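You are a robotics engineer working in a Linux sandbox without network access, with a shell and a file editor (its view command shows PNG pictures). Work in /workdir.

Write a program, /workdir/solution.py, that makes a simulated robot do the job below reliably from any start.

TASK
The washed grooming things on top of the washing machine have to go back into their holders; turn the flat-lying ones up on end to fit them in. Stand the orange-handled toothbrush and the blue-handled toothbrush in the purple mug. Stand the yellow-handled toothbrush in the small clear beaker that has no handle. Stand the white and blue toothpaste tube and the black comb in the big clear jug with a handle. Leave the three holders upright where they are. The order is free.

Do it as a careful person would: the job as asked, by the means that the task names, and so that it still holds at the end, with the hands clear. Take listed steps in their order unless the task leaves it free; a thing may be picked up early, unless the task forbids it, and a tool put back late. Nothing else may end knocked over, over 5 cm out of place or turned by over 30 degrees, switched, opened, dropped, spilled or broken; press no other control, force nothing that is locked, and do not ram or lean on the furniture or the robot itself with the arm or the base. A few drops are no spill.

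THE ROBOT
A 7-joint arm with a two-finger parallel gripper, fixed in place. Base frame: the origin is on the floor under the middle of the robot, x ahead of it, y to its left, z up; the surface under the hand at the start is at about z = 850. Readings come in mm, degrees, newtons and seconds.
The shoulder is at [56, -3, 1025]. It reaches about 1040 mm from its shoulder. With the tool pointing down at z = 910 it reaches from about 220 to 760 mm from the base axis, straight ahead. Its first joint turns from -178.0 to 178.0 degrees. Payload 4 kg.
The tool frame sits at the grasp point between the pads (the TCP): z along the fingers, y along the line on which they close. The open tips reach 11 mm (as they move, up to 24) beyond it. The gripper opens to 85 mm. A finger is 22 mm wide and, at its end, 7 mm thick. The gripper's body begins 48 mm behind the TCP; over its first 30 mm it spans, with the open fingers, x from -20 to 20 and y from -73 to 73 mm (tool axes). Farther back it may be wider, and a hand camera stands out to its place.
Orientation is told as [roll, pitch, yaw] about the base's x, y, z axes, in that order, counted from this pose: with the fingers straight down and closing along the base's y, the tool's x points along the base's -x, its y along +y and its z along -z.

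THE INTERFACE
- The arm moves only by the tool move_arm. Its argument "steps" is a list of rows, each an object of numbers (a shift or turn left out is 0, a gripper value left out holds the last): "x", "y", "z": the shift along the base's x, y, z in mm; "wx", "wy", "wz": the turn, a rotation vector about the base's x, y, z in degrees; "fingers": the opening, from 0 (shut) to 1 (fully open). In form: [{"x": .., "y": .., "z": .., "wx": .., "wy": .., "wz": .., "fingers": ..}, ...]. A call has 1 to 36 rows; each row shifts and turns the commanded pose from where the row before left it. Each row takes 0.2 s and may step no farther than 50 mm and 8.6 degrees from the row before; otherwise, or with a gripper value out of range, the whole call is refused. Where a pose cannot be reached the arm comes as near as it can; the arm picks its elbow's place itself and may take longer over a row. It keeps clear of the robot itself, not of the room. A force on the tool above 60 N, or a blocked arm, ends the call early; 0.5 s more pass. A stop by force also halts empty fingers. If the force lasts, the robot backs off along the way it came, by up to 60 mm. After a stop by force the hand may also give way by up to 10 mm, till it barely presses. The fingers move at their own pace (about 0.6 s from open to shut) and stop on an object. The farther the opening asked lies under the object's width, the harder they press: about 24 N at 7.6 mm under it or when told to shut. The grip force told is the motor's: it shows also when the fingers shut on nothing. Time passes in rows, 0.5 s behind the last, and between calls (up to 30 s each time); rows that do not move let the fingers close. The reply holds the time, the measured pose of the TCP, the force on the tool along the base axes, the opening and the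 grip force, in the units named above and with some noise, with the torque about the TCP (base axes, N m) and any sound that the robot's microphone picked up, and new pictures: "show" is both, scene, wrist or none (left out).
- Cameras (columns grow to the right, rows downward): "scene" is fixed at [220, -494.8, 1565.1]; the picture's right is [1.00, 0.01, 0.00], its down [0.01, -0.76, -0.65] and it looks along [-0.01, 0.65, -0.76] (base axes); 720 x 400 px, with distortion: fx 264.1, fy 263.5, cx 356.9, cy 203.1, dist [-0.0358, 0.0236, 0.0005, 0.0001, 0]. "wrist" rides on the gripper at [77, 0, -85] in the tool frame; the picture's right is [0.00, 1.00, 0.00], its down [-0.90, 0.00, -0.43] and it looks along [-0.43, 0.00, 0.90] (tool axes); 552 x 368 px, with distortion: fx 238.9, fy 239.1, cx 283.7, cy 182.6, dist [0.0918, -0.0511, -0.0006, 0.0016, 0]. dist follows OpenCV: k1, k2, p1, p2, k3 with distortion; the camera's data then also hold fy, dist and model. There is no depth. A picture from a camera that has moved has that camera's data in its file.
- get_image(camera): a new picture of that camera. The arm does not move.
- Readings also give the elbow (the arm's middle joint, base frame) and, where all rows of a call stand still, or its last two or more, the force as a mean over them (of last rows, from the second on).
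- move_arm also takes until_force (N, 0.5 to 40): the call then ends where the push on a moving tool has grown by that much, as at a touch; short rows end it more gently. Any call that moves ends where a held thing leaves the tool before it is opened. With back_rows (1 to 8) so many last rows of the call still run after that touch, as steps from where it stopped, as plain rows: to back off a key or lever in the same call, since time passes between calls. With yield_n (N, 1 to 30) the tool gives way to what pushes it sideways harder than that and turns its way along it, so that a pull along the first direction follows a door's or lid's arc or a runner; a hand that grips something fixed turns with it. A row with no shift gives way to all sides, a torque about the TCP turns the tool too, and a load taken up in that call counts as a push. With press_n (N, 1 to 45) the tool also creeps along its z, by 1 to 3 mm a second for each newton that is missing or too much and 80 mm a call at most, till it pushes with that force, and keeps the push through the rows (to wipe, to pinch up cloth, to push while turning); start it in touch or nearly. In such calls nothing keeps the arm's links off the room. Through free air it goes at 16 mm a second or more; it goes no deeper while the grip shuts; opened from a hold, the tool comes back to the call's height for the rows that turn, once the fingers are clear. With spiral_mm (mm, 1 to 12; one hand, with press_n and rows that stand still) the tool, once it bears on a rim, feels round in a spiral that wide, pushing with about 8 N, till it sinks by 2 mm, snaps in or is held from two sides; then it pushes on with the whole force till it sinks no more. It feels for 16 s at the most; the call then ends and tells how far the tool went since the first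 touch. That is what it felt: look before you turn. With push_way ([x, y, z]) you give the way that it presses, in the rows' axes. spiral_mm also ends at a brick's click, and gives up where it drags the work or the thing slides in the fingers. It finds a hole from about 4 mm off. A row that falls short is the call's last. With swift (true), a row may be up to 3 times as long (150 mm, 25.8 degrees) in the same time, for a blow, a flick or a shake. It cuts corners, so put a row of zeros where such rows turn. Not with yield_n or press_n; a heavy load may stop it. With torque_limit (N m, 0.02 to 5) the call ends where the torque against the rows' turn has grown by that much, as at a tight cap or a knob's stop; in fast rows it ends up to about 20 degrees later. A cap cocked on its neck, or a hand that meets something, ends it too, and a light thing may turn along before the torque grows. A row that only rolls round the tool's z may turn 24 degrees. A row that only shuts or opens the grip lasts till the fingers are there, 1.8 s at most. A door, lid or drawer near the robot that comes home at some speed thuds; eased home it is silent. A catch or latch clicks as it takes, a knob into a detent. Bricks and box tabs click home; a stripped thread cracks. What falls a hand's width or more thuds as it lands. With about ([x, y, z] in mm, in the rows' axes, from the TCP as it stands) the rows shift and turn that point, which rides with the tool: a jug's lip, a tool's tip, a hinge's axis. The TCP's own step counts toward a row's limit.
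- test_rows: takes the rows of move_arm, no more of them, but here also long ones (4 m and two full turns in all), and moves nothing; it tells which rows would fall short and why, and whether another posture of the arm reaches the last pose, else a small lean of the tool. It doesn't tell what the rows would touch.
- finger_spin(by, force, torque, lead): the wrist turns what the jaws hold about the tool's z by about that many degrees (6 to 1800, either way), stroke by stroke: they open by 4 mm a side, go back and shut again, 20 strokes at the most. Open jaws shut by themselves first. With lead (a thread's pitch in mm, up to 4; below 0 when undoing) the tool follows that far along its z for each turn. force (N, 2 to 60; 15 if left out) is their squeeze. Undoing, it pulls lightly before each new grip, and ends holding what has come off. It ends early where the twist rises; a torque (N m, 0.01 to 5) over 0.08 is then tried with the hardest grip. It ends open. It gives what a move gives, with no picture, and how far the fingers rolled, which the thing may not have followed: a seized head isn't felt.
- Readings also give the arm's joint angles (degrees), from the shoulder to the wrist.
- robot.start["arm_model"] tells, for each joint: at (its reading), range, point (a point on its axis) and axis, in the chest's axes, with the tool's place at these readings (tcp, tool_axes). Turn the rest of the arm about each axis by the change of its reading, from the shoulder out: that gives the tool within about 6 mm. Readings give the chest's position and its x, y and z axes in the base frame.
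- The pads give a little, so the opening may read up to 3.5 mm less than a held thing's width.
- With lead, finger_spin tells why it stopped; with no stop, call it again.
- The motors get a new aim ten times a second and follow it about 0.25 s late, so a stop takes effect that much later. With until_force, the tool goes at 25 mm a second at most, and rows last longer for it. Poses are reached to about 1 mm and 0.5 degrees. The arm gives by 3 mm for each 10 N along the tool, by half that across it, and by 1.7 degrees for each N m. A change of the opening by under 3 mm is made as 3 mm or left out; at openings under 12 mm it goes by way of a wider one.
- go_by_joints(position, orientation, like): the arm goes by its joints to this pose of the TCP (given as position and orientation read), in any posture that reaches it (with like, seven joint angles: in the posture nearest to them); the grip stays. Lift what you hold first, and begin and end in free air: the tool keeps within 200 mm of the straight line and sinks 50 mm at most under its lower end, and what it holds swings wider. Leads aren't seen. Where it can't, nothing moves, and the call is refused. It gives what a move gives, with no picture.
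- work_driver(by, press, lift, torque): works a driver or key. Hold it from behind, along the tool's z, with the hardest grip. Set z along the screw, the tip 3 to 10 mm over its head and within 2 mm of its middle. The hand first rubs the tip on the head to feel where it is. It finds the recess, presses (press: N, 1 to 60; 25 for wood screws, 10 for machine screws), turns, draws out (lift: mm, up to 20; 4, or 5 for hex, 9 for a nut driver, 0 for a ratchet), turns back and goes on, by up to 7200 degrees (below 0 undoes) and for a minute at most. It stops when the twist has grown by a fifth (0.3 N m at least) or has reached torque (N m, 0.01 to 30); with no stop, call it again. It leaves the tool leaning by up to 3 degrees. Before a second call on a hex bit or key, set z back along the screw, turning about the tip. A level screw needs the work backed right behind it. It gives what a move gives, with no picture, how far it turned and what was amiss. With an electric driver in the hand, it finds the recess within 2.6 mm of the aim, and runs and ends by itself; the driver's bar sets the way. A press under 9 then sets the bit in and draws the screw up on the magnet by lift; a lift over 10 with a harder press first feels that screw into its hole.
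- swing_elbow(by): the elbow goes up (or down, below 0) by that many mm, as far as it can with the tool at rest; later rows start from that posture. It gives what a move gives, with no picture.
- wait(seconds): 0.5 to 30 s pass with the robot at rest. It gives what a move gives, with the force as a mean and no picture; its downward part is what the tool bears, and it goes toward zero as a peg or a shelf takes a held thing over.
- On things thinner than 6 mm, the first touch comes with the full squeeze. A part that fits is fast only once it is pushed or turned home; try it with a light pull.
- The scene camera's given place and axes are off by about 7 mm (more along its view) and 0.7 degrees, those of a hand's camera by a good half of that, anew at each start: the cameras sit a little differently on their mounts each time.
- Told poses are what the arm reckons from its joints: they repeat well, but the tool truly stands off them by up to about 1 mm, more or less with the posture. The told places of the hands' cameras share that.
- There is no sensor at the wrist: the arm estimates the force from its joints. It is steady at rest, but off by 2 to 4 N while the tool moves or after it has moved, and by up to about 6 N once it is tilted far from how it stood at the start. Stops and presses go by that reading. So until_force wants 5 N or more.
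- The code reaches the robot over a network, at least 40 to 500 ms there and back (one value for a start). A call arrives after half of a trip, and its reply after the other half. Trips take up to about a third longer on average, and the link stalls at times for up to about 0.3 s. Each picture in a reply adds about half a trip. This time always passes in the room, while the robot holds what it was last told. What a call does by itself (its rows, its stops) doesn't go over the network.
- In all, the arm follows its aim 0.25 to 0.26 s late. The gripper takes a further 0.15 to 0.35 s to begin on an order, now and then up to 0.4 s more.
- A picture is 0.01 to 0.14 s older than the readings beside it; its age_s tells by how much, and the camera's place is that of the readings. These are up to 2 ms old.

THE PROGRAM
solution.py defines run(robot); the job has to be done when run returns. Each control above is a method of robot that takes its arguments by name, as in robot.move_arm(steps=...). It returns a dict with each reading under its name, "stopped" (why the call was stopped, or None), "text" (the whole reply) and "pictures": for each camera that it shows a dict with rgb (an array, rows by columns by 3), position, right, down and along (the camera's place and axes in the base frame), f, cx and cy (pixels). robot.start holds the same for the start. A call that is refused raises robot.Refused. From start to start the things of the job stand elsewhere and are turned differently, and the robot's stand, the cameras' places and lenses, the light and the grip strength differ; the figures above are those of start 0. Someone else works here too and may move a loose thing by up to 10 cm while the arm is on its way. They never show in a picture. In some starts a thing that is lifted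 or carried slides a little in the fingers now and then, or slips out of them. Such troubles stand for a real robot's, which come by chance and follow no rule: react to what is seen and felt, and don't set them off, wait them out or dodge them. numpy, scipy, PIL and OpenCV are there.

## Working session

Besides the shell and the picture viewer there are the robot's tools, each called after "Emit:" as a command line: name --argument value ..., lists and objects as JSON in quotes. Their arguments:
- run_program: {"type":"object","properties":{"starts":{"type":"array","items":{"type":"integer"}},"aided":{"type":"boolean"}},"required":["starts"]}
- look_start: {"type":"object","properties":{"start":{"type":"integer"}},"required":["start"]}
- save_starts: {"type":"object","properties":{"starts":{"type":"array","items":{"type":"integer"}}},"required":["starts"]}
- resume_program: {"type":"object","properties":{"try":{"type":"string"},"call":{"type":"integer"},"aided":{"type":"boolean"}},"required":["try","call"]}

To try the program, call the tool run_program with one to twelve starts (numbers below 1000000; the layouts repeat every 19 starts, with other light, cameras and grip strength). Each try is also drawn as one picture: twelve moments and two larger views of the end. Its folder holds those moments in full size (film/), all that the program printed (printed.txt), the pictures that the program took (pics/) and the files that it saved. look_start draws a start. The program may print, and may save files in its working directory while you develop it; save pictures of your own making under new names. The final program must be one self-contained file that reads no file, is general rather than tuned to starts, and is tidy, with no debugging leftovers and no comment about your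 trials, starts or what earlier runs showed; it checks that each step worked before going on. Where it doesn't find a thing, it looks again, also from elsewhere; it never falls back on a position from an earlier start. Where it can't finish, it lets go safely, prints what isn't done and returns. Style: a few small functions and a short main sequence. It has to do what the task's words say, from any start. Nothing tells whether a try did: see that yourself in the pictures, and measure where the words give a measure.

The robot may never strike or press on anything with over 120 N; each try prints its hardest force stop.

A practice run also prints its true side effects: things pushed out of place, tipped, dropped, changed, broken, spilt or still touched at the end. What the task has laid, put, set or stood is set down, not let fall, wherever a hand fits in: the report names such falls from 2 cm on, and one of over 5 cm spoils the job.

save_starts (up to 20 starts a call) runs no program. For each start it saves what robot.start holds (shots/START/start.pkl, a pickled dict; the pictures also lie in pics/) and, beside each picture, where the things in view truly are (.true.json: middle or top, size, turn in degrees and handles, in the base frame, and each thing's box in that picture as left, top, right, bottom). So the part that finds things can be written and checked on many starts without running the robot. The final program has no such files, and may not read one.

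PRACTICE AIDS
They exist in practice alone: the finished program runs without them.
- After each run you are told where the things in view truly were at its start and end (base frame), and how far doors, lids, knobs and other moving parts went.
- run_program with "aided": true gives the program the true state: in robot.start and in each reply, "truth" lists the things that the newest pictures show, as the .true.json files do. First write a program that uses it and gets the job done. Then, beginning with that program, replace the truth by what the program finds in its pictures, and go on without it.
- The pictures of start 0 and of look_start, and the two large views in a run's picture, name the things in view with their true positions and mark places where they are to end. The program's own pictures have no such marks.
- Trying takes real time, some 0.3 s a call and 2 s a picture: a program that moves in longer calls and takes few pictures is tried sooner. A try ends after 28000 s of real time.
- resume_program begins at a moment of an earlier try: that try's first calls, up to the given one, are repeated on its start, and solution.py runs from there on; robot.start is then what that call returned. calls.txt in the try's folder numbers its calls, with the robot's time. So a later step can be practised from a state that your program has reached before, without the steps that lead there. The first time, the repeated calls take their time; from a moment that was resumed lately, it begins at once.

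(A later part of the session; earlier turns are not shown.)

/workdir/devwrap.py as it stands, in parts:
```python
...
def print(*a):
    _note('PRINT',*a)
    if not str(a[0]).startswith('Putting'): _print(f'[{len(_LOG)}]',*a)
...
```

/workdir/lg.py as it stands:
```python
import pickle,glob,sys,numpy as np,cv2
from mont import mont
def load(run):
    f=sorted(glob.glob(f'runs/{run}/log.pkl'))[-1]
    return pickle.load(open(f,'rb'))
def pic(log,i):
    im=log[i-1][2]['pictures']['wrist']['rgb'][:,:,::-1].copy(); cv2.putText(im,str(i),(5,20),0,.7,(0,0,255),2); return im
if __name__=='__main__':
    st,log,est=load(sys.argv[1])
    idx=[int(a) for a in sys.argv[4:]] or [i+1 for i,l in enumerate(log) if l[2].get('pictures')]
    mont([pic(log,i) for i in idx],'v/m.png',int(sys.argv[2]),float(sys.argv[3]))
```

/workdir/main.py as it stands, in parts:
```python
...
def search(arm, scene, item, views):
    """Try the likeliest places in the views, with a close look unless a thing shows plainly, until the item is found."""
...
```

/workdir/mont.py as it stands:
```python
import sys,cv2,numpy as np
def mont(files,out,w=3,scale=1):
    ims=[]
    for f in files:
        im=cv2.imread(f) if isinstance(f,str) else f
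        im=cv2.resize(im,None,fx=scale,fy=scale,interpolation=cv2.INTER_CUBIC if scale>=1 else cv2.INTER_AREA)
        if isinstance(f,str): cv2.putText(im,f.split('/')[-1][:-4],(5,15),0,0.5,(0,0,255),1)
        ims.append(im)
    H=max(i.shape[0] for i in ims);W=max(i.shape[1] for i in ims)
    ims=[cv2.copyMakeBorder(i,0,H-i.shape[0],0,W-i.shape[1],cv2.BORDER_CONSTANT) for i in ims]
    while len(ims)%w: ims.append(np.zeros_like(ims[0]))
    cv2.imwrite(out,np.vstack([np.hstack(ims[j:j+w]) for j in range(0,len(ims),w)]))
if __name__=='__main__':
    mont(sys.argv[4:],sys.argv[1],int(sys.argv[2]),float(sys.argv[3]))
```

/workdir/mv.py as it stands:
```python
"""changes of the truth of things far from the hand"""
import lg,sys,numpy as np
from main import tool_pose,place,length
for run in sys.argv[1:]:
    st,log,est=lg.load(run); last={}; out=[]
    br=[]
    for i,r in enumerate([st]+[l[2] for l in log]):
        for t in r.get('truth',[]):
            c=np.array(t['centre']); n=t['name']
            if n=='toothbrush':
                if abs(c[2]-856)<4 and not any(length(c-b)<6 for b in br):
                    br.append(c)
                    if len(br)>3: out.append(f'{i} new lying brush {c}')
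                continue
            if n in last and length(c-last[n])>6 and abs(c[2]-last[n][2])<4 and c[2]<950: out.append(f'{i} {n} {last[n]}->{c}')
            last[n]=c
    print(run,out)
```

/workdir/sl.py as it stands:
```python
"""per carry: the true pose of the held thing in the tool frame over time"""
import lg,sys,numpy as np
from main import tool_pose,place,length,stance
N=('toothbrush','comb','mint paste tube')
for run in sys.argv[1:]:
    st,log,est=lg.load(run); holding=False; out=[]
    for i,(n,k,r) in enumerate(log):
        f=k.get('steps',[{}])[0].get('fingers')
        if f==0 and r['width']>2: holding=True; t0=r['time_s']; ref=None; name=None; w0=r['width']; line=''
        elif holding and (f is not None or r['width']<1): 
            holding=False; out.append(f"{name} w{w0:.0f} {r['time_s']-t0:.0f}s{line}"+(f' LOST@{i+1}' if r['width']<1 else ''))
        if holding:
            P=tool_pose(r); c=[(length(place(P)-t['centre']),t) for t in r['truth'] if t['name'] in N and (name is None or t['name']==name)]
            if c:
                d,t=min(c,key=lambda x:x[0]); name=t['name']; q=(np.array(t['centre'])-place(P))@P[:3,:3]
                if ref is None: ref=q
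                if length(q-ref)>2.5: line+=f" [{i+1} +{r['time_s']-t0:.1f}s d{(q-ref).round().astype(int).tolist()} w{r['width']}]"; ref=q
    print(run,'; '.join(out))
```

Emit:
run_program --starts '[8,9,10,11,12,13]' --aided true

```text
start 8: the program ran to its end; ended at 478 s after 210 calls; force stops 0; side effects: none; picture: runs/013_start8/film.png
truly, at the start (base frame, mm): toothbrush middle [454.0, 71.0, 856.0], turned 68.0 degrees; purple tooth mug middle [478.0, 434.0, 894.0], turned -143.0 degrees; toothbrush middle [523.0, 129.0, 856.0], turned 68.0 degrees; mint paste tube middle [565.0, 533.0, 929.0], turned -177.0 degrees; measuring jug middle [601.0, 366.0, 913.0], turned -109.0 degrees; comb middle [400.0, 346.0, 852.0], turned 137.0 degrees; toothbrush middle [321.0, 260.0, 856.0], turned 68.0 degrees; rinsing beaker middle [285.0, 505.0, 893.0], turned 39.0 degrees; washing machine programme dial middle [222.0, 166.0, 760.0], turned to 0.0 degrees (shut 0.0, open 300.0); mouthwash bottle middle [601.0, -134.0, 974.0], turned -45.0 degrees
truly, at the end (base frame, mm): toothbrush middle [504.0, 443.0, 939.0], turned 19.0 degrees; purple tooth mug middle [478.0, 434.0, 894.0], turned -143.0 degrees; toothbrush middle [503.0, 429.0, 937.0], turned -8.0 degrees; mint paste tube middle [589.0, 345.0, 933.0], turned 173.0 degrees; measuring jug middle [600.0, 366.0, 913.0], turned -109.0 degrees; comb middle [572.0, 329.0, 934.0], turned 56.0 degrees; toothbrush middle [310.0, 510.0, 939.0], turned 21.0 degrees; rinsing beaker middle [286.0, 505.0, 893.0], turned 39.0 degrees; hair wax jar lid middle [474.0, 545.0, 883.0], turned -45.0 degrees
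truly, parts that move: washing machine programme dial turns from 0 (shut) to 300 (open) degrees: 0 at the start, 0 to 0 on the way, 0 at the end; washing machine soap drawer slides from 0 (shut) to 160 (open) mm: 0 at the start, 0 to 0 on the way, 0 at the end; washer tap lever turns from 0 (shut) to 90 (open) degrees: 90 at the start, 90 to 90 on the way, 90 at the end; hand soap bottle pump slides from 0 (shut) to 13 (open) mm: -0 at the start, -0 to -0 on the way, -0 at the end; ultrasonic cleaner lid turns from 0 (shut) to 100 (open) degrees: -0 at the start, -0 to -0 on the way, -0 at the end

start 9: the program ran to its end; ended at 944 s after 338 calls; force stops 0; side effects: none; picture: runs/013_start9/film.png
truly, at the start (base frame, mm): toothbrush middle [418.0, 106.0, 856.0], turned 68.0 degrees; purple tooth mug middle [565.0, 538.0, 894.0], turned 43.0 degrees; toothbrush middle [487.0, 164.0, 856.0], turned 68.0 degrees; mint paste tube middle [286.0, 490.0, 929.0], turned -162.0 degrees; measuring jug middle [586.0, 344.0, 913.0], turned 112.0 degrees; comb middle [422.0, 379.0, 852.0], turned -151.0 degrees; toothbrush middle [286.0, 295.0, 856.0], turned 68.0 degrees; rinsing beaker middle [132.0, 438.0, 893.0], turned 2.0 degrees; mouthwash bottle cap middle [566.0, -99.0, 1051.0], turned -45.0 degrees; mouthwash bottle middle [566.0, -99.0, 974.0], turned -45.0 degrees; cold cream jar lid middle [651.0, -28.0, 939.0], turned -35.0 degrees; cold cream jar middle [651.0, -28.0, 916.0], turned -35.0 degrees
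truly, at the end (base frame, mm): toothbrush middle [587.0, 523.0, 941.0], turned 2.0 degrees; purple tooth mug middle [565.0, 538.0, 894.0], turned 43.0 degrees; toothbrush middle [590.0, 535.0, 937.0], turned -11.0 degrees; mint paste tube middle [579.0, 370.0, 933.0], turned 167.0 degrees; measuring jug middle [586.0, 344.0, 913.0], turned 112.0 degrees; comb middle [572.0, 353.0, 933.0], turned 77.0 degrees; toothbrush middle [155.0, 447.0, 939.0], turned 20.0 degrees; rinsing beaker middle [132.0, 438.0, 893.0], turned 3.0 degrees; hair wax jar lid middle [438.0, 580.0, 883.0], turned -45.0 degrees
truly, parts that move: washing machine soap drawer slides from 0 (shut) to 160 (open) mm: 0 at the start, 0 to 0 on the way, 0 at the end; washing machine programme dial turns from 0 (shut) to 300 (open) degrees: 0 at the start, 0 to 0 on the way, 0 at the end; washer tap lever turns from 0 (shut) to 90 (open) degrees: 90 at the start, 90 to 90 on the way, 90 at the end; hand soap bottle pump slides from 0 (shut) to 13 (open) mm: -0 at the start, -0 to -0 on the way, -0 at the end; ultrasonic cleaner lid turns from 0 (shut) to 100 (open) degrees: -0 at the start, -0 to -0 on the way, -0 at the end
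[37] Setback: the arm did not get where it should.
[67] Setback: the arm did not get where it should.

start 10: the program ran to its end; ended at 1091 s after 453 calls; force stops 0; side effects: none; picture: runs/013_start10/film.png
truly, at the start (base frame, mm): toothbrush middle [454.0, 71.0, 856.0], turned 67.0 degrees; purple tooth mug middle [467.0, 409.0, 894.0], turned 49.0 degrees; toothbrush middle [523.0, 128.0, 856.0], turned 67.0 degrees; mint paste tube middle [607.0, 464.0, 929.0], turned -171.0 degrees; measuring jug middle [590.0, 242.0, 913.0], turned 54.0 degrees; comb middle [396.0, 268.0, 852.0], turned -32.0 degrees; toothbrush middle [321.0, 260.0, 856.0], turned 67.0 degrees; rinsing beaker middle [223.0, 413.0, 893.0], turned 96.0 degrees
truly, at the end (base frame, mm): toothbrush middle [495.0, 415.0, 938.0], turned 34.0 degrees; purple tooth mug middle [467.0, 409.0, 894.0], turned 49.0 degrees; toothbrush middle [492.0, 400.0, 937.0], turned -5.0 degrees; mint paste tube middle [600.0, 266.0, 933.0], turned -179.0 degrees; measuring jug middle [590.0, 242.0, 913.0], turned 54.0 degrees; comb middle [602.0, 248.0, 933.0], turned 92.0 degrees; toothbrush middle [309.0, 248.0, 856.0], turned 66.0 degrees; rinsing beaker middle [223.0, 413.0, 893.0], turned 96.0 degrees; hair wax jar lid middle [474.0, 544.0, 883.0], turned -45.0 degrees
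truly, parts that move: washing machine soap drawer slides from 0 (shut) to 160 (open) mm: 0 at the start, 0 to 0 on the way, 0 at the end; washing machine programme dial turns from 0 (shut) to 300 (open) degrees: 0 at the start, 0 to 0 on the way, 0 at the end; washer tap lever turns from 0 (shut) to 90 (open) degrees: 90 at the start, 90 to 90 on the way, 90 at the end; ultrasonic cleaner lid turns from 0 (shut) to 100 (open) degrees: -0 at the start, -0 to -0 on the way, -0 at the end; hand soap bottle pump slides from 0 (shut) to 13 (open) mm: -0 at the start, -0 to -0 on the way, -0 at the end
[168] Setback: the arm did not get where it should.
[259] Setback: the arm did not get where it should.
[309] Setback: the arm did not get where it should.
[368] Setback: the arm did not get where it should.
[418] Setback: the arm did not get where it should.
[453] Not done: the yellow toothbrush is not standing in the beaker.

start 11: the program ran to its end; ended at 968 s after 442 calls; force stops 0; side effects: none; picture: runs/013_start11/film.png
truly, at the start (base frame, mm): toothbrush middle [489.0, 106.0, 856.0], turned 68.0 degrees; purple tooth mug middle [453.0, 388.0, 894.0], turned -36.0 degrees; toothbrush middle [558.0, 164.0, 856.0], turned 68.0 degrees; mint paste tube middle [307.0, 580.0, 929.0], turned -152.0 degrees; measuring jug middle [695.0, 279.0, 913.0], turned 55.0 degrees; comb middle [233.0, 374.0, 852.0], turned -135.0 degrees; toothbrush middle [356.0, 295.0, 856.0], turned 68.0 degrees; rinsing beaker middle [439.0, 695.0, 893.0], turned 113.0 degrees; mouthwash bottle cap middle [636.0, -99.0, 1051.0], turned -45.0 degrees; mouthwash bottle middle [636.0, -99.0, 974.0], turned -45.0 degrees
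truly, at the end (base frame, mm): toothbrush middle [479.0, 395.0, 939.0], turned 19.0 degrees; purple tooth mug middle [453.0, 388.0, 894.0], turned -36.0 degrees; toothbrush middle [478.0, 381.0, 937.0], turned -15.0 degrees; mint paste tube middle [714.0, 307.0, 933.0], turned 160.0 degrees; measuring jug middle [695.0, 279.0, 913.0], turned 55.0 degrees; comb middle [236.0, 372.0, 852.0], turned -133.0 degrees; toothbrush middle [462.0, 702.0, 939.0], turned 23.0 degrees; rinsing beaker middle [439.0, 695.0, 893.0], turned 113.0 degrees
truly, parts that move: washing machine start button slides from 0 (shut) to 3 (open) mm: -0 at the start, -0 to -0 on the way, -0 at the end; washing machine power button slides from 0 (shut) to 3 (open) mm: -0 at the start, -0 to -0 on the way, -0 at the end; washing machine programme dial turns from 0 (shut) to 300 (open) degrees: 0 at the start, 0 to 0 on the way, 0 at the end; washing machine soap drawer slides from 0 (shut) to 160 (open) mm: 0 at the start, 0 to 0 on the way, 0 at the end; ultrasonic cleaner lid turns from 0 (shut) to 100 (open) degrees: -0 at the start, -0 to -0 on the way, -0 at the end; ultrasonic cleaner start button slides from 0 (shut) to 3 (open) mm: -0 at the start, -0 to -0 on the way, -0 at the end; washer tap lever turns from 0 (shut) to 90 (open) degrees: 90 at the start, 90 to 90 on the way, 90 at the end; hand soap bottle pump slides from 0 (shut) to 13 (open) mm: -0 at the start, -0 to -0 on the way, -0 at the end
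[79] Setback: it does not stay in one place.
[126] Setback: it does not stay in one place.
[173] Setback: it slid in the fingers.
[313] Setback: it does not stay in one place.
[362] Setback: it does not stay in one place.
[409] Setback: it slid in the fingers.
[442] Not done: the comb is not standing in the jug.

start 12: the program ran to its end; ended at 793 s after 295 calls; force stops 0; side effects: none; picture: runs/013_start12/film.png
truly, at the start (base frame, mm): toothbrush middle [489.0, 106.0, 856.0], turned 68.0 degrees; purple tooth mug middle [551.0, 291.0, 894.0], turned -3.0 degrees; toothbrush middle [558.0, 164.0, 856.0], turned 68.0 degrees; mint paste tube middle [536.0, 665.0, 929.0], turned -101.0 degrees; measuring jug middle [681.0, 351.0, 913.0], turned 139.0 degrees; comb middle [343.0, 539.0, 852.0], turned 74.0 degrees; toothbrush middle [356.0, 295.0, 856.0], turned 68.0 degrees; rinsing beaker middle [225.0, 394.0, 893.0], turned 85.0 degrees; washing machine programme dial middle [257.0, 201.0, 760.0], turned to 0.0 degrees (shut 0.0, open 300.0); mouthwash bottle cap middle [636.0, -99.0, 1051.0], turned -45.0 degrees
truly, at the end (base frame, mm): toothbrush middle [576.0, 286.0, 938.0], turned -7.0 degrees; purple tooth mug middle [551.0, 291.0, 894.0], turned -3.0 degrees; toothbrush middle [571.0, 273.0, 937.0], turned -21.0 degrees; mint paste tube middle [661.0, 364.0, 933.0], turned -132.0 degrees; measuring jug middle [681.0, 353.0, 913.0], turned 139.0 degrees; comb middle [677.0, 390.0, 934.0], turned 54.0 degrees; toothbrush middle [251.0, 398.0, 939.0], turned 21.0 degrees; rinsing beaker middle [226.0, 394.0, 893.0], turned 85.0 degrees
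truly, parts that move: washing machine programme dial turns from 0 (shut) to 300 (open) degrees: 0 at the start, 0 to 0 on the way, 0 at the end; washing machine soap drawer slides from 0 (shut) to 160 (open) mm: 0 at the start, 0 to 0 on the way, 0 at the end; washer tap lever turns from 0 (shut) to 90 (open) degrees: 90 at the start, 90 to 90 on the way, 90 at the end; ultrasonic cleaner lid turns from 0 (shut) to 100 (open) degrees: -0 at the start, -0 to -0 on the way, -0 at the end; hand soap bottle pump slides from 0 (shut) to 13 (open) mm: -0 at the start, -0 to -0 on the way, -0 at the end
[42] Setback: it slid in the fingers.
[85] Setback: it slid in the fingers.

start 13: the program ran to its end; ended at 438 s after 210 calls; force stops 0; side effects: none; picture: runs/013_start13/film.png
truly, at the start (base frame, mm): toothbrush middle [418.0, 106.0, 856.0], turned 68.0 degrees; purple tooth mug middle [476.0, 357.0, 894.0], turned 141.0 degrees; toothbrush middle [487.0, 164.0, 856.0], turned 68.0 degrees; mint paste tube middle [424.0, 673.0, 929.0], turned 98.0 degrees; measuring jug middle [624.0, 374.0, 913.0], turned 134.0 degrees; comb middle [395.0, 333.0, 852.0], turned -46.0 degrees; toothbrush middle [286.0, 295.0, 856.0], turned 68.0 degrees; rinsing beaker middle [287.0, 601.0, 893.0], turned 21.0 degrees; hair wax jar lid middle [438.0, 580.0, 883.0], turned -45.0 degrees
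truly, at the end (base frame, mm): toothbrush middle [494.0, 335.0, 940.0], turned -40.0 degrees; purple tooth mug middle [477.0, 357.0, 894.0], turned 141.0 degrees; toothbrush middle [500.0, 348.0, 937.0], turned -21.0 degrees; mint paste tube middle [613.0, 384.0, 933.0], turned 71.0 degrees; measuring jug middle [624.0, 374.0, 913.0], turned 134.0 degrees; comb middle [599.0, 393.0, 933.0], turned 160.0 degrees; toothbrush middle [311.0, 610.0, 939.0], turned 40.0 degrees; rinsing beaker middle [287.0, 601.0, 893.0], turned 20.0 degrees; hair wax jar lid middle [438.0, 580.0, 883.0], turned -45.0 degrees
truly, parts that move: washing machine soap drawer slides from 0 (shut) to 160 (open) mm: 0 at the start, 0 to 0 on the way, 0 at the end; washing machine programme dial turns from 0 (shut) to 300 (open) degrees: 0 at the start, 0 to 0 on the way, 0 at the end; washer tap lever turns from 0 (shut) to 90 (open) degrees: 90 at the start, 90 to 90 on the way, 90 at the end; washing machine power button slides from 0 (shut) to 3 (open) mm: -0 at the start, -0 to -0 on the way, -0 at the end; hand soap bottle pump slides from 0 (shut) to 13 (open) mm: -0 at the start, -0 to -0 on the way, -0 at the end; basin tap lever turns from 0 (shut) to 28 (open) degrees: -0 at the start, -0 to -0 on the way, -0 at the end; ultrasonic cleaner lid turns from 0 (shut) to 100 (open) degrees: -0 at the start, -0 to -0 on the way, -0 at the end; washing machine start button slides from 0 (shut) to 3 (open) mm: -0 at the start, -0 to -0 on the way, -0 at the end
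```

```bash
cd /workdir; python3 tr.py 013_start9 33 37 j| cut -c1-200; echo; python3 tr.py 013_start10 152 168 j | cut -c1-200; echo;  python3 tr.py 013_start11 66 79 est| cut -c1-150; python3 tr.py 013_start11 160 174 | cut -c1-150; echo; python3 tr.py 013_start12 33 43 | cut -c1-150
```

```text
33 mv 12 t 84.0 [ 96.2 333.6 1117.4 21.8 -24.9] j [137, -3, 29, 101, 27, 81, 90] F [1.1, -0.9, -1.4] w 85.1 
34 wait 0 t 85.3 [ 95.7 333.9 1117.6 21.9 -24.9] j [137, -3, 29, 101, 27, 81, 90] F [1.2, -0.9, -1.2] w 85.1 
35 holder beaker <[130.2 436.7 850. ] z-az 0 lean 0 x-az 0> 0.41 
35 loose blue <[423.1 229.5 856. ] z-az -45 lean 90 x-az 135> 1.00 
35 loose orange <[353.8 172.1 856. ] z-az -45 lean 90 x-az 135> 0.97 
35 loose yellow <[220.9 360.2 856. ] z-az -44 lean 90 x-az 136> 0.77 
35 loose comb <[350.5 336.7 852.5] z-az 29 lean 90 x-az -151> 0.77 
35 loose tube <[284.9 486.6 850. ] z-az 0 lean 0 x-az -73> 0.53 
35 PRINT Putting the tube in the jug.
35 plan_grip tube hand [ 287.4 478.5 988.5 -252.7 -45. ] held [ 91.9 0. 103.9] open 78 
36 mv 27 t 103.5 [ 128.5 358.2 1106.1 18.8 -16.6] j [128, 2, 37, 96, 15, 77, 105] F [0.7, -1.0, 0.1] w 85.1 
37 wait 0 t 104.8 [ 127.8 357.8 1106.1 19. -16.7] j [128, 2, 37, 96, 15, 77, 105] F [0.6, -1.2, 0.0] w 85.1 
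37 PRINT Setback: the arm did not get where it should.

152 mv 1 t 360.8 [ 351.1 237.2 1068.3 -44.4 30. ] j [22, 17, 6, 90, -28, 89, 124] F [-1.0, -0.9, -1.3] w 31.5 
153 mv 3 t 362.0 [ 349.7 237.8 1006.4 -44.3 30.1] j [21, 20, 5, 98, -28, 80, 128] F [-2.4, 0.2, 0.3] w 31.5 
154 loose yellow <[255.7 326.3 856. ] z-az -45 lean 90 x-az 135> 0.71 
154 plan_grip yellow hand [347. 236. 877.2 -44.7 30. ] held [100.6 0. 82.6] open 32 
155 mv 4 t 364.7 [347.4 236.1 927. -44.4 30.1] j [21, 26, 5, 106, -31, 68, 136] F [-1.1, 0.5, 0.5] w 31.5 
156 loose yellow <[255.8 326.7 856. ] z-az -45 lean 90 x-az 135> 0.77 
156 plan_grip yellow hand [347.1 236.3 877.2 -44.7 30. ] held [100.6 0. 82.6] open 32 
157 mv 1 t 366.8 [346.8 236.2 922.4 -44.9 30. ] j [21, 26, 5, 107, -31, 66, 136] F [-0.4, 0.3, 0.6] w 31.5 
158 mv 8 t 369.1 [346.4 236.5 891.1 -44.9 30.1] j [21, 29, 4, 109, -32, 62, 139] F [-2.0, -0.4, 2.0] w 31.5 
159 mv 12 t 371.9 [347.8 236. 875.7 -44.4 30. ] j [20, 31, 3, 109, -33, 60, 140] F [-2.3, -0.1, 0.8] w 31.5 stopped in row 11 as was asked; the commanded pose now lies on the
160 wait 0 t 373.1 [347.8 236.2 875.7 -44.4 30. ] j [20, 31, 3, 109, -33, 60, 140] F [-2.4, 0.1, 0.5] w 31.5 
161 mv 1 t 373.9 [347.9 236.2 876.9 -44.4 30. ] j [20, 31, 3, 109, -32, 60, 140] F [-2.3, -0.1, 0.7] w 31.5 
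162 mv 1 t 375.4 [347.9 236.2 876.9 -44.4 30. ] j [20, 31, 3, 109, -32, 60, 140] F [-2.3, -0.1, 0.7] w 6.0 
162     TRUE br [319, 258, 856] y50 t90
163 mv 5 t 377.0 [347.5 236.1 916.8 -44.3 29.9] j [20, 27, 4, 107, -30, 66, 136] F [-2.1, -0.2, -1.5] w 6.0 
163     TRUE br [319, 258, 896] y47 t90
164 held yellow <[101.6 -3.8 83.2] z-az 178 lean 120 x-az -2> 0.61 
164 plan_setting yellow [-6.5 -2.5 14.8 12.7] 
165 mv 19 t 384.6 [ 149.9 306.1 1175.5 7.1 -25.3] j [124, -4, 24, 92, 27, 93, 88] F [0.1, 2.0, 0.2] w 6.0 
165     TRUE br [147, 301, 1134] y8 t35
167 mv 6 t 388.6 [ 175. 343.6 1180.5 9.4 -32.6] j [170, -2, 70, 91, 34, 89, 90] F [1.1, 1.3, -1.4] w 6.0 
167     TRUE br [178, 340, 1139] y10 t27
168 wait 0 t 389.8 [ 175.3 343.4 1180.4 9.4 -32.5] j [169, -2, 70, 91, 34, 90, 90] F [1.0, 1.5, -1.3] w 6.0 
168 PRINT Setback: the arm did not get where it should.

69 loose comb <[287.7 425.7 852.5] z-az -134 lean 90 x-az 46> 0.49 
69 plan_grip comb hand [ 194.6 330.3 876. -134.3 10. ] held [127.1 -0. 46.3] open 54 
69 plan_grip comb hand [ 194.6 330.3 876. -134.3 10. ] held [127.1 -0. 46.3] open 54 
73 loose comb <[176. 311.5 852.5] z-az 46 lean 90 x-az -134> 0.55 
73 plan_grip comb hand [ 194.7 330.7 876. -134.3 10. ] held [127.1 0. 46.3] open 54 
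75 loose comb <[166.3 303.2 852.5] z-az 45 lean 90 x-az -135> 0.54 
75 plan_grip comb hand [ 185.2 322.2 876. -135. 10. ] held [127.1 -0. 46.3] open 54 
75 plan_grip comb hand [ 185.2 322.2 876. -135. 10. ] held [127.1 -0. 46.3] open 54 
79 loose comb <[288.7 425.1 852.5] z-az -135 lean 90 x-az 45> 0.50 
79 plan_grip comb hand [ 194.5 330.9 876. -135. 10. ] held [127.1 0. 46.3] open 54 
79 PRINT Setback: it does not stay in one place.
160 mv 6 t 368.5 [ 184.4 322.7 1057.7 -135. 10.1] F [-0.2, 1.3, 0.4] w 54.4 
161 mv 1 t 369.3 [ 184.9 322.7 1057.2 -135. 10. ] F [-0.1, 1.5, 0.5] w 54.4 
162 mv 3 t 370.5 [ 185.1 321.7 1005.9 -135. 9.8] F [0.7, 0.6, -1.7] w 54.4 
163 loose comb <[174.2 311.2 852.5] z-az 45 lean 90 x-az -135> 0.50 
163 plan_grip comb hand [ 193.1 330.2 876. -135. 10. ] held [127.1 -0. 46.3] open 54 
164 mv 4 t 373.3 [ 192.7 329.3 925.6 -135. 9.9] F [-1.0, -0.4, -1.5] w 54.4 
165 loose comb <[279.2 416.2 852.5] z-az -135 lean 90 x-az 45> 0.55 
165 plan_grip comb hand [ 184.9 322. 876. -135. 10. ] held [127.1 0. 46.3] open 54 
166 mv 1 t 375.3 [ 184.9 321.9 921.2 -134.9 10. ] F [-1.4, 0.0, 0.8] w 54.4 
167 mv 8 t 377.5 [ 184.9 322.2 890.1 -134.9 10. ] F [-0.9, -0.2, 0.0] w 54.4 
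168 mv 13 t 380.4 [ 185. 322. 871.3 -134.9 9.9] F [0.2, -1.6, -0.1] w 54.4 stopped in row 12 as was asked; the commanded pose now lies on the row's li
169 wait 0 t 381.5 [ 185. 322. 871.3 -134.9 10. ] F [0.1, -1.7, -0.6] w 54.4 
170 mv 1 t 382.3 [ 184.7 321.7 875.7 -134.9 10. ] F [1.7, 0.8, -1.7] w 54.4 
171 mv 1 t 384.0 [ 185.1 321.7 875.8 -135.3 10. ] F [-1.2, 0.4, -1.9] w 33.1 
172 mv 5 t 385.6 [ 184.8 322.6 915.4 -135.3 10. ] F [0.2, -0.6, -0.2] w 33.1 
172     TRUE comb [234, 374, 892] y-134 t0
173 held comb <[143. 0.7 49.1] z-az -180 lean 100 x-az 0> 0.35 
173 PRINT Setback: it slid in the fingers.
174 mv 10 t 389.2 [ 184.9 322.2 876.3 -134.8 10. ] F [-0.6, 0.4, 0.6] w 33.1 

33 holder beaker <[224.5 393.6 850. ] z-az 0 lean 0 x-az 0> 0.39 
33 loose blue <[494.6 229.8 856. ] z-az -44 lean 90 x-az 136> 0.95 
33 loose orange <[425.9 173.3 856. ] z-az -45 lean 90 x-az 135> 0.93 
33 loose yellow <[293.5 361.4 856. ] z-az -45 lean 90 x-az 135> 0.81 
33 loose comb <[365.3 613.6 852.5] z-az -106 lean 90 x-az 74> 0.75 
33 loose tube <[534.5 660.5 850. ] z-az 0 lean 0 x-az 168> 0.50 
33 PRINT Putting the tube in the jug.
33 plan_grip tube hand [523.8 658.9 985.1 8.4 -65. ] held [117.8 0. 66.9] open 78 
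34 mv 20 t 103.5 [ 524.5 660. 1089.2 8.4 -65.2] F [0.5, -1.5, -2.5] w 85.2 
35 mv 1 t 105.0 [ 524.3 659.9 1089.1 8.4 -65.1] F [0.3, -1.3, -2.7] w 78.0 
36 mv 3 t 106.5 [ 523.5 659.1 1036. 8.4 -65.2] F [2.8, -0.7, -1.7] w 78.4 
37 loose tube <[544.4 666. 850. ] z-az 0 lean 0 x-az 169> 0.49 
37 plan_grip tube hand [533.7 664.2 985.1 9.2 -65. ] held [117.8 0. 66.9] open 78 
38 mv 1 t 110.8 [ 533.5 664.1 1029.8 9. -64.7] F [1.5, -1.6, -1.6] w 78.4 
39 mv 12 t 114.1 [532.7 664.6 985.9 9.4 -65.2] F [1.4, 0.3, -1.9] w 78.4 
40 mv 1 t 116.6 [532.7 664.5 986.3 9.5 -65.1] F [1.5, 0.0, -1.6] w 38.0 
41 mv 5 t 118.6 [ 533.4 664.5 1025.7 9.4 -65. ] F [0.5, 0.3, -3.2] w 38.0 
41     TRUE tube [537, 665, 969] y-102 t0
42 held tube <[115. 6.5 86.5] z-az -177 lean 123 x-az 2> 0.49 
42 PRINT Setback: it slid in the fingers.
43 mv 11 t 123.3 [533.5 664.3 986.3 8.9 -65.1] F [1.2, -0.2, -1.0] w 38.0 
```

```bash
cd /workdir && python3 - <<'E'
import lg,re,numpy as np
from main import *
for run in ('013_start9','013_start10','013_start8','013_start12'):
    st,log,est=lg.load(run); t=0
    for i,(n,k,r) in enumerate(log):
        m=re.search(r'(fell|fall|short|could not|reach)',r['text'])
        if m and n=='move_arm':
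            ls=[l for l in r['text'].split('\n') if m[1] in l]
            print(run,i+1,len(k['steps']),round(r['time_s']-t,1),np.round(r['joint angles']).astype(int).tolist(),ls[0][:330])
        t=r['time_s']
E
python3 tr.py 013_start9 2 33 j | grep -E "mv|go_by" | cut -c1-100
```

```text
013_start9 10 11 8.0 [11, 12, -95, 81, 21, 92, 132] out of reach, approached as far as the arm can: row 11 (row 11: the arm would meet the robot's body; short by 21.0 mm and 3.0 degrees)
013_start9 33 12 5.8 [137, -3, 29, 101, 27, 81, 90] out of reach, approached as far as the arm can: row 7 (row 7: the arm would meet the robot's body; short by 14.0 mm and 6.0 degrees)
013_start9 36 27 17.2 [128, 2, 37, 96, 15, 77, 105] out of reach, approached as far as the arm can: row 3 (row 3: the arm would meet the robot's body; short by 9.0 mm and 2.0 degrees)
013_start9 63 12 6.1 [145, -3, 37, 101, 27, 81, 89] out of reach, approached as far as the arm can: row 7 (row 7: the arm would meet the robot's body; short by 14.0 mm and 6.0 degrees)
013_start9 66 27 16.9 [137, 2, 45, 97, 16, 77, 105] out of reach, approached as far as the arm can: row 3 (row 3: the arm would meet the robot's body; short by 11.0 mm and 2.0 degrees)
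013_start9 93 12 5.6 [140, -3, 32, 101, 27, 81, 89] out of reach, approached as far as the arm can: row 7 (row 7: the arm would meet the robot's body; short by 14.0 mm and 6.0 degrees)
013_start9 230 19 7.7 [-1, 6, -105, 90, 24, 92, 87] out of reach, approached as far as the arm can: row 18 (row 18: the arm would meet the robot's body; short by 9.0 mm and 3.0 degrees)
013_start9 245 12 5.7 [146, -3, 38, 101, 28, 81, 89] out of reach, approached as far as the arm can: row 7 (row 7: the arm would meet the robot's body; short by 14.0 mm and 6.0 degrees)
013_start9 251 10 4.8 [18, 6, -81, 80, 14, 90, 139] out of reach, approached as far as the arm can: row 10 (row 10: the arm would meet the robot's body; short by 8.0 mm and 2.0 degrees)
013_start9 273 12 5.9 [138, -3, 29, 102, 27, 81, 89] out of reach, approached as far as the arm can: row 7 (row 7: the arm would meet the robot's body; short by 14.0 mm and 6.0 degrees)
013_start9 317 12 6.0 [146, -3, 37, 101, 28, 81, 89] out of reach, approached as far as the arm can: row 7 (row 7: the arm would meet the robot's body; short by 14.0 mm and 6.0 degrees)
013_start10 167 6 3.2 [170, -2, 70, 91, 34, 89, 90] out of reach, approached as far as the arm can: row 3 (row 3: the arm would meet the robot's body; short by 9.0 mm and 2.0 degrees)
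013_start10 199 12 1.4 [66, -23, -19, 114, 8, 68, 142] out of reach, approached as far as the arm can: row 3 (row 3: the arm would meet the robot's body; short by 11.0 mm and 5.0 degrees)
013_start10 212 12 1.6 [86, -26, -12, 116, 18, 79, 113] out of reach, approached as far as the arm can: row 4 (row 4: the arm would meet the robot's body; short by 9.0 mm and 4.0 degrees)
013_start10 258 6 3.3 [158, -1, 59, 91, 33, 89, 91] out of reach, approached as far as the arm can: row 3 (row 3: the arm would meet the robot's body; short by 9.0 mm and 2.0 degrees)
013_start10 308 6 2.8 [157, -1, 58, 92, 34, 89, 90] out of reach, approached as far as the arm can: row 3 (row 3: the arm would meet the robot's body; short by 9.0 mm and 2.0 degrees)
013_start10 340 12 1.4 [66, -23, -19, 114, 8, 68, 142] out of reach, approached as far as the arm can: row 3 (row 3: the arm would meet the robot's body; short by 11.0 mm and 5.0 degrees)
013_start10 367 6 3.3 [164, -1, 65, 92, 34, 89, 90] out of reach, approached as far as the arm can: row 3 (row 3: the arm would meet the robot's body; short by 9.0 mm and 2.0 degrees)
013_start10 417 6 3.2 [161, -2, 62, 92, 34, 89, 90] out of reach, approached as far as the arm can: row 3 (row 3: the arm would meet the robot's body; short by 9.0 mm and 2.0 degrees)
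2 mv 1 t 2.2 [ 366.5 83.8 1166.1 -0. -0. ] j [-52, 22, -99, 82, 23, 100, 137] F [0.0, 0.0, 0.2] w 85
3 go_by_joints 0 t 7.4 [ 419.4 95.8 1200.3 -27.1 -0. ] j [13, 9, -2, 68, 0, 103, 138] F [1.4, -0.8, 
4 mv 8 t 9.8 [ 410.6 -88.6 1189.4 -32.1 -11.9] j [-2, -2, 9, 83, 4, 87, 159] F [0.4, -0.4, -0.3] w 8
6 mv 9 t 13.7 [ 467.9 107.2 1189.9 -7.3 -11.7] j [14, 8, -6, 73, 6, 89, 154] F [0.5, -1.1, -0.8] w 8
8 mv 9 t 17.7 [ 331.4 258.2 1190.4 18.1 -12.2] j [28, 1, -21, 80, 7, 88, 150] F [0.2, 1.1, -0.2] w 8
10 mv 11 t 26.7 [ 94.9 354.3 1190.4 55.4 -11.9] j [11, 12, -95, 81, 21, 92, 132] F [1.8, -0.8, -0.2]
13 mv 7 t 31.3 [ 233.4 260.7 1190. 28.4 -11.8] j [-24, 22, -119, 87, 30, 98, 119] F [0.3, -0.2, -0.8
15 mv 8 t 34.8 [ 351. 115. 1190.3 -2. -12.1] j [-46, 31, -123, 87, 40, 105, 110] F [-0.7, -0.4, -1.0
17 mv 8 t 38.6 [ 496.8 213.2 1189.9 3. -11.9] j [-8, 36, -87, 60, 50, 106, 125] F [0.0, -1.2, 0.2] w
19 mv 10 t 42.5 [ 359.5 403.9 1190.2 28.2 -11.7] j [24, 37, -85, 55, 52, 108, 125] F [1.0, -0.5, 0.2
21 mv 9 t 46.3 [ 172.9 511. 1189. 51.3 -12.4] j [51, 38, -79, 52, 51, 106, 127] F [2.3, -0.3, 0.7] w
23 mv 15 t 53.3 [ 530.6 414.3 1118.8 23.7 -24.9] j [15, 44, -76, 62, 62, 86, 130] F [-0.4, -1.0, -0.
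25 mv 12 t 58.4 [ 407.4 467.7 1118.9 -46.4 -24.9] j [62, 50, -18, 22, 40, 118, 75] F [1.3, -0.7, -0.
27 mv 10 t 64.8 [ 515.6 242.9 1117.8 11.5 -25.2] j [2, 15, -41, 85, 25, 63, 144] F [0.0, -1.3, -3.3]
29 mv 12 t 69.2 [ 448.1 377.2 1117.6 -58.4 -25. ] j [50, 42, -22, 39, 38, 112, 65] F [-0.1, -1.0, 0.
31 mv 19 t 77.3 [ 160.2 308.7 1117. 53.6 -25. ] j [44, -17, -26, 110, 0, 61, 163] F [1.4, -0.5, -0.2
33 mv 12 t 84.0 [ 96.2 333.6 1117.4 21.8 -24.9] j [137, -3, 29, 101, 27, 81, 90] F [1.1, -0.9, -1.4]
```

```bash
cd /workdir && python3 - <<'E'
import lg
from mont import mont
ims=[]
for run,ks in (('013_start11',(163,165,173)),('013_start12',(37,42,85))):
    st,log,est=lg.load(run)
    ims+=[lg.pic(log,k) for k in ks]
mont(ims,'v/m.png',3,1)
E
python3 tr.py 013_start12 76 86 est | cut -c1-150;python3 tr.py 013_start12 119 135 est | cut -c1-150; python3 sl.py 013_start{8,9,10,11,12,13}; python3 mv.py 013_start{8,9,10,11,12,13}
```

```text
76 loose tube <[546.5 666.9 850. ] z-az 0 lean 0 x-az 178> 0.50 
76 plan_grip tube hand [535.8 665.4 985.1 8.2 -65. ] held [117.8 0. 66.9] open 78 
76 plan_grip tube hand [535.8 665.4 985.1 8.2 -65. ] held [117.8 0. 66.9] open 78 
80 loose tube <[546.1 666.3 850. ] z-az 0 lean 0 x-az 178> 0.50 
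80 plan_grip tube hand [535.4 664.7 985.1 8.3 -65. ] held [117.8 -0. 66.9] open 78 
85 held tube <[114.3 5. 100.1] z-az -177 lean 128 x-az 2> 0.49 
85 PRINT Setback: it slid in the fingers.
119 loose tube <[547.2 665.6 850. ] z-az 0 lean 0 x-az 180> 0.50 
119 plan_grip tube hand [536.4 663.8 985.1 9.6 -65. ] held [117.8 0. 66.9] open 78 
119 plan_grip tube hand [536.4 663.8 985.1 9.6 -65. ] held [117.8 0. 66.9] open 78 
123 loose tube <[546.5 665.6 850. ] z-az 0 lean 0 x-az -7> 0.50 
123 plan_grip tube hand [535.7 664.2 985.1 7.6 -65. ] held [117.8 -0. 66.9] open 78 
128 held tube <[121.5 7.9 68.8] z-az -176 lean 115 x-az -176> 0.49 
128 plan_setting tube [ 11.7 5.5 348.4 -3.3] 
129     TRUE tube [512, 326, 1075] y-135 t40
131     TRUE tube [659, 364, 1083] y-125 t2
132 held tube <[121.3 8.7 68.8] z-az -176 lean 115 x-az -176> 0.48 
133     TRUE tube [658, 362, 1089] y-125 t2
134     TRUE tube [658, 363, 1071] y-125 t2
135     TRUE tube [658, 364, 939] y-125 t2
013_start8 mint paste tube w41 21s; comb w33 30s; toothbrush w6 22s; toothbrush w6 23s; toothbrush w6 23s
013_start9 mint paste tube w39 22s; comb w33 27s; toothbrush w6 24s; toothbrush w6 25s; toothbrush w6 29s
013_start10 mint paste tube w37 21s; comb w33 31s; toothbrush w6 24s; toothbrush w6 23s; toothbrush w6 31s; toothbrush w6 33s; toothbrush w6 31s; toothbrush w6 31s; toothbrush w6 32s
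013_start11 mint paste tube w39 22s; comb w33 6s; toothbrush w6 22s; toothbrush w6 24s [248 +7.8s d[-1, -1, 2] w5.9]; toothbrush w6 24s [284 +22.9s d[-2, -2, 0] w5.9]; comb w33 6s
013_start12 mint paste tube w38 8s; mint paste tube w38 8s; mint paste tube w37 25s; comb w33 32s [160 +14.4s d[-2, 0, 3] w32.8]; toothbrush w6 25s; toothbrush w6 27s [220 +8.0s d[-2, 0, 6] w6.0]; toothbrush w6 29s [252 +15.3s d[1, 1, 2] w6.0]
013_start13 mint paste tube w39 20s; comb w33 30s; toothbrush w6 21s; toothbrush w6 21s; toothbrush w6 22s
013_start8 []
013_start9 ['147 comb [569. 347. 935.]->[572. 353. 933.]']
013_start10 ['82 comb [603. 241. 935.]->[602. 248. 933.]', '262 new lying brush [316. 256. 858.]', '371 new lying brush [312. 251. 856.]']
013_start11 []
013_start12 []
013_start13 ['82 comb [591. 392. 934.]->[599. 393. 933.]']
```

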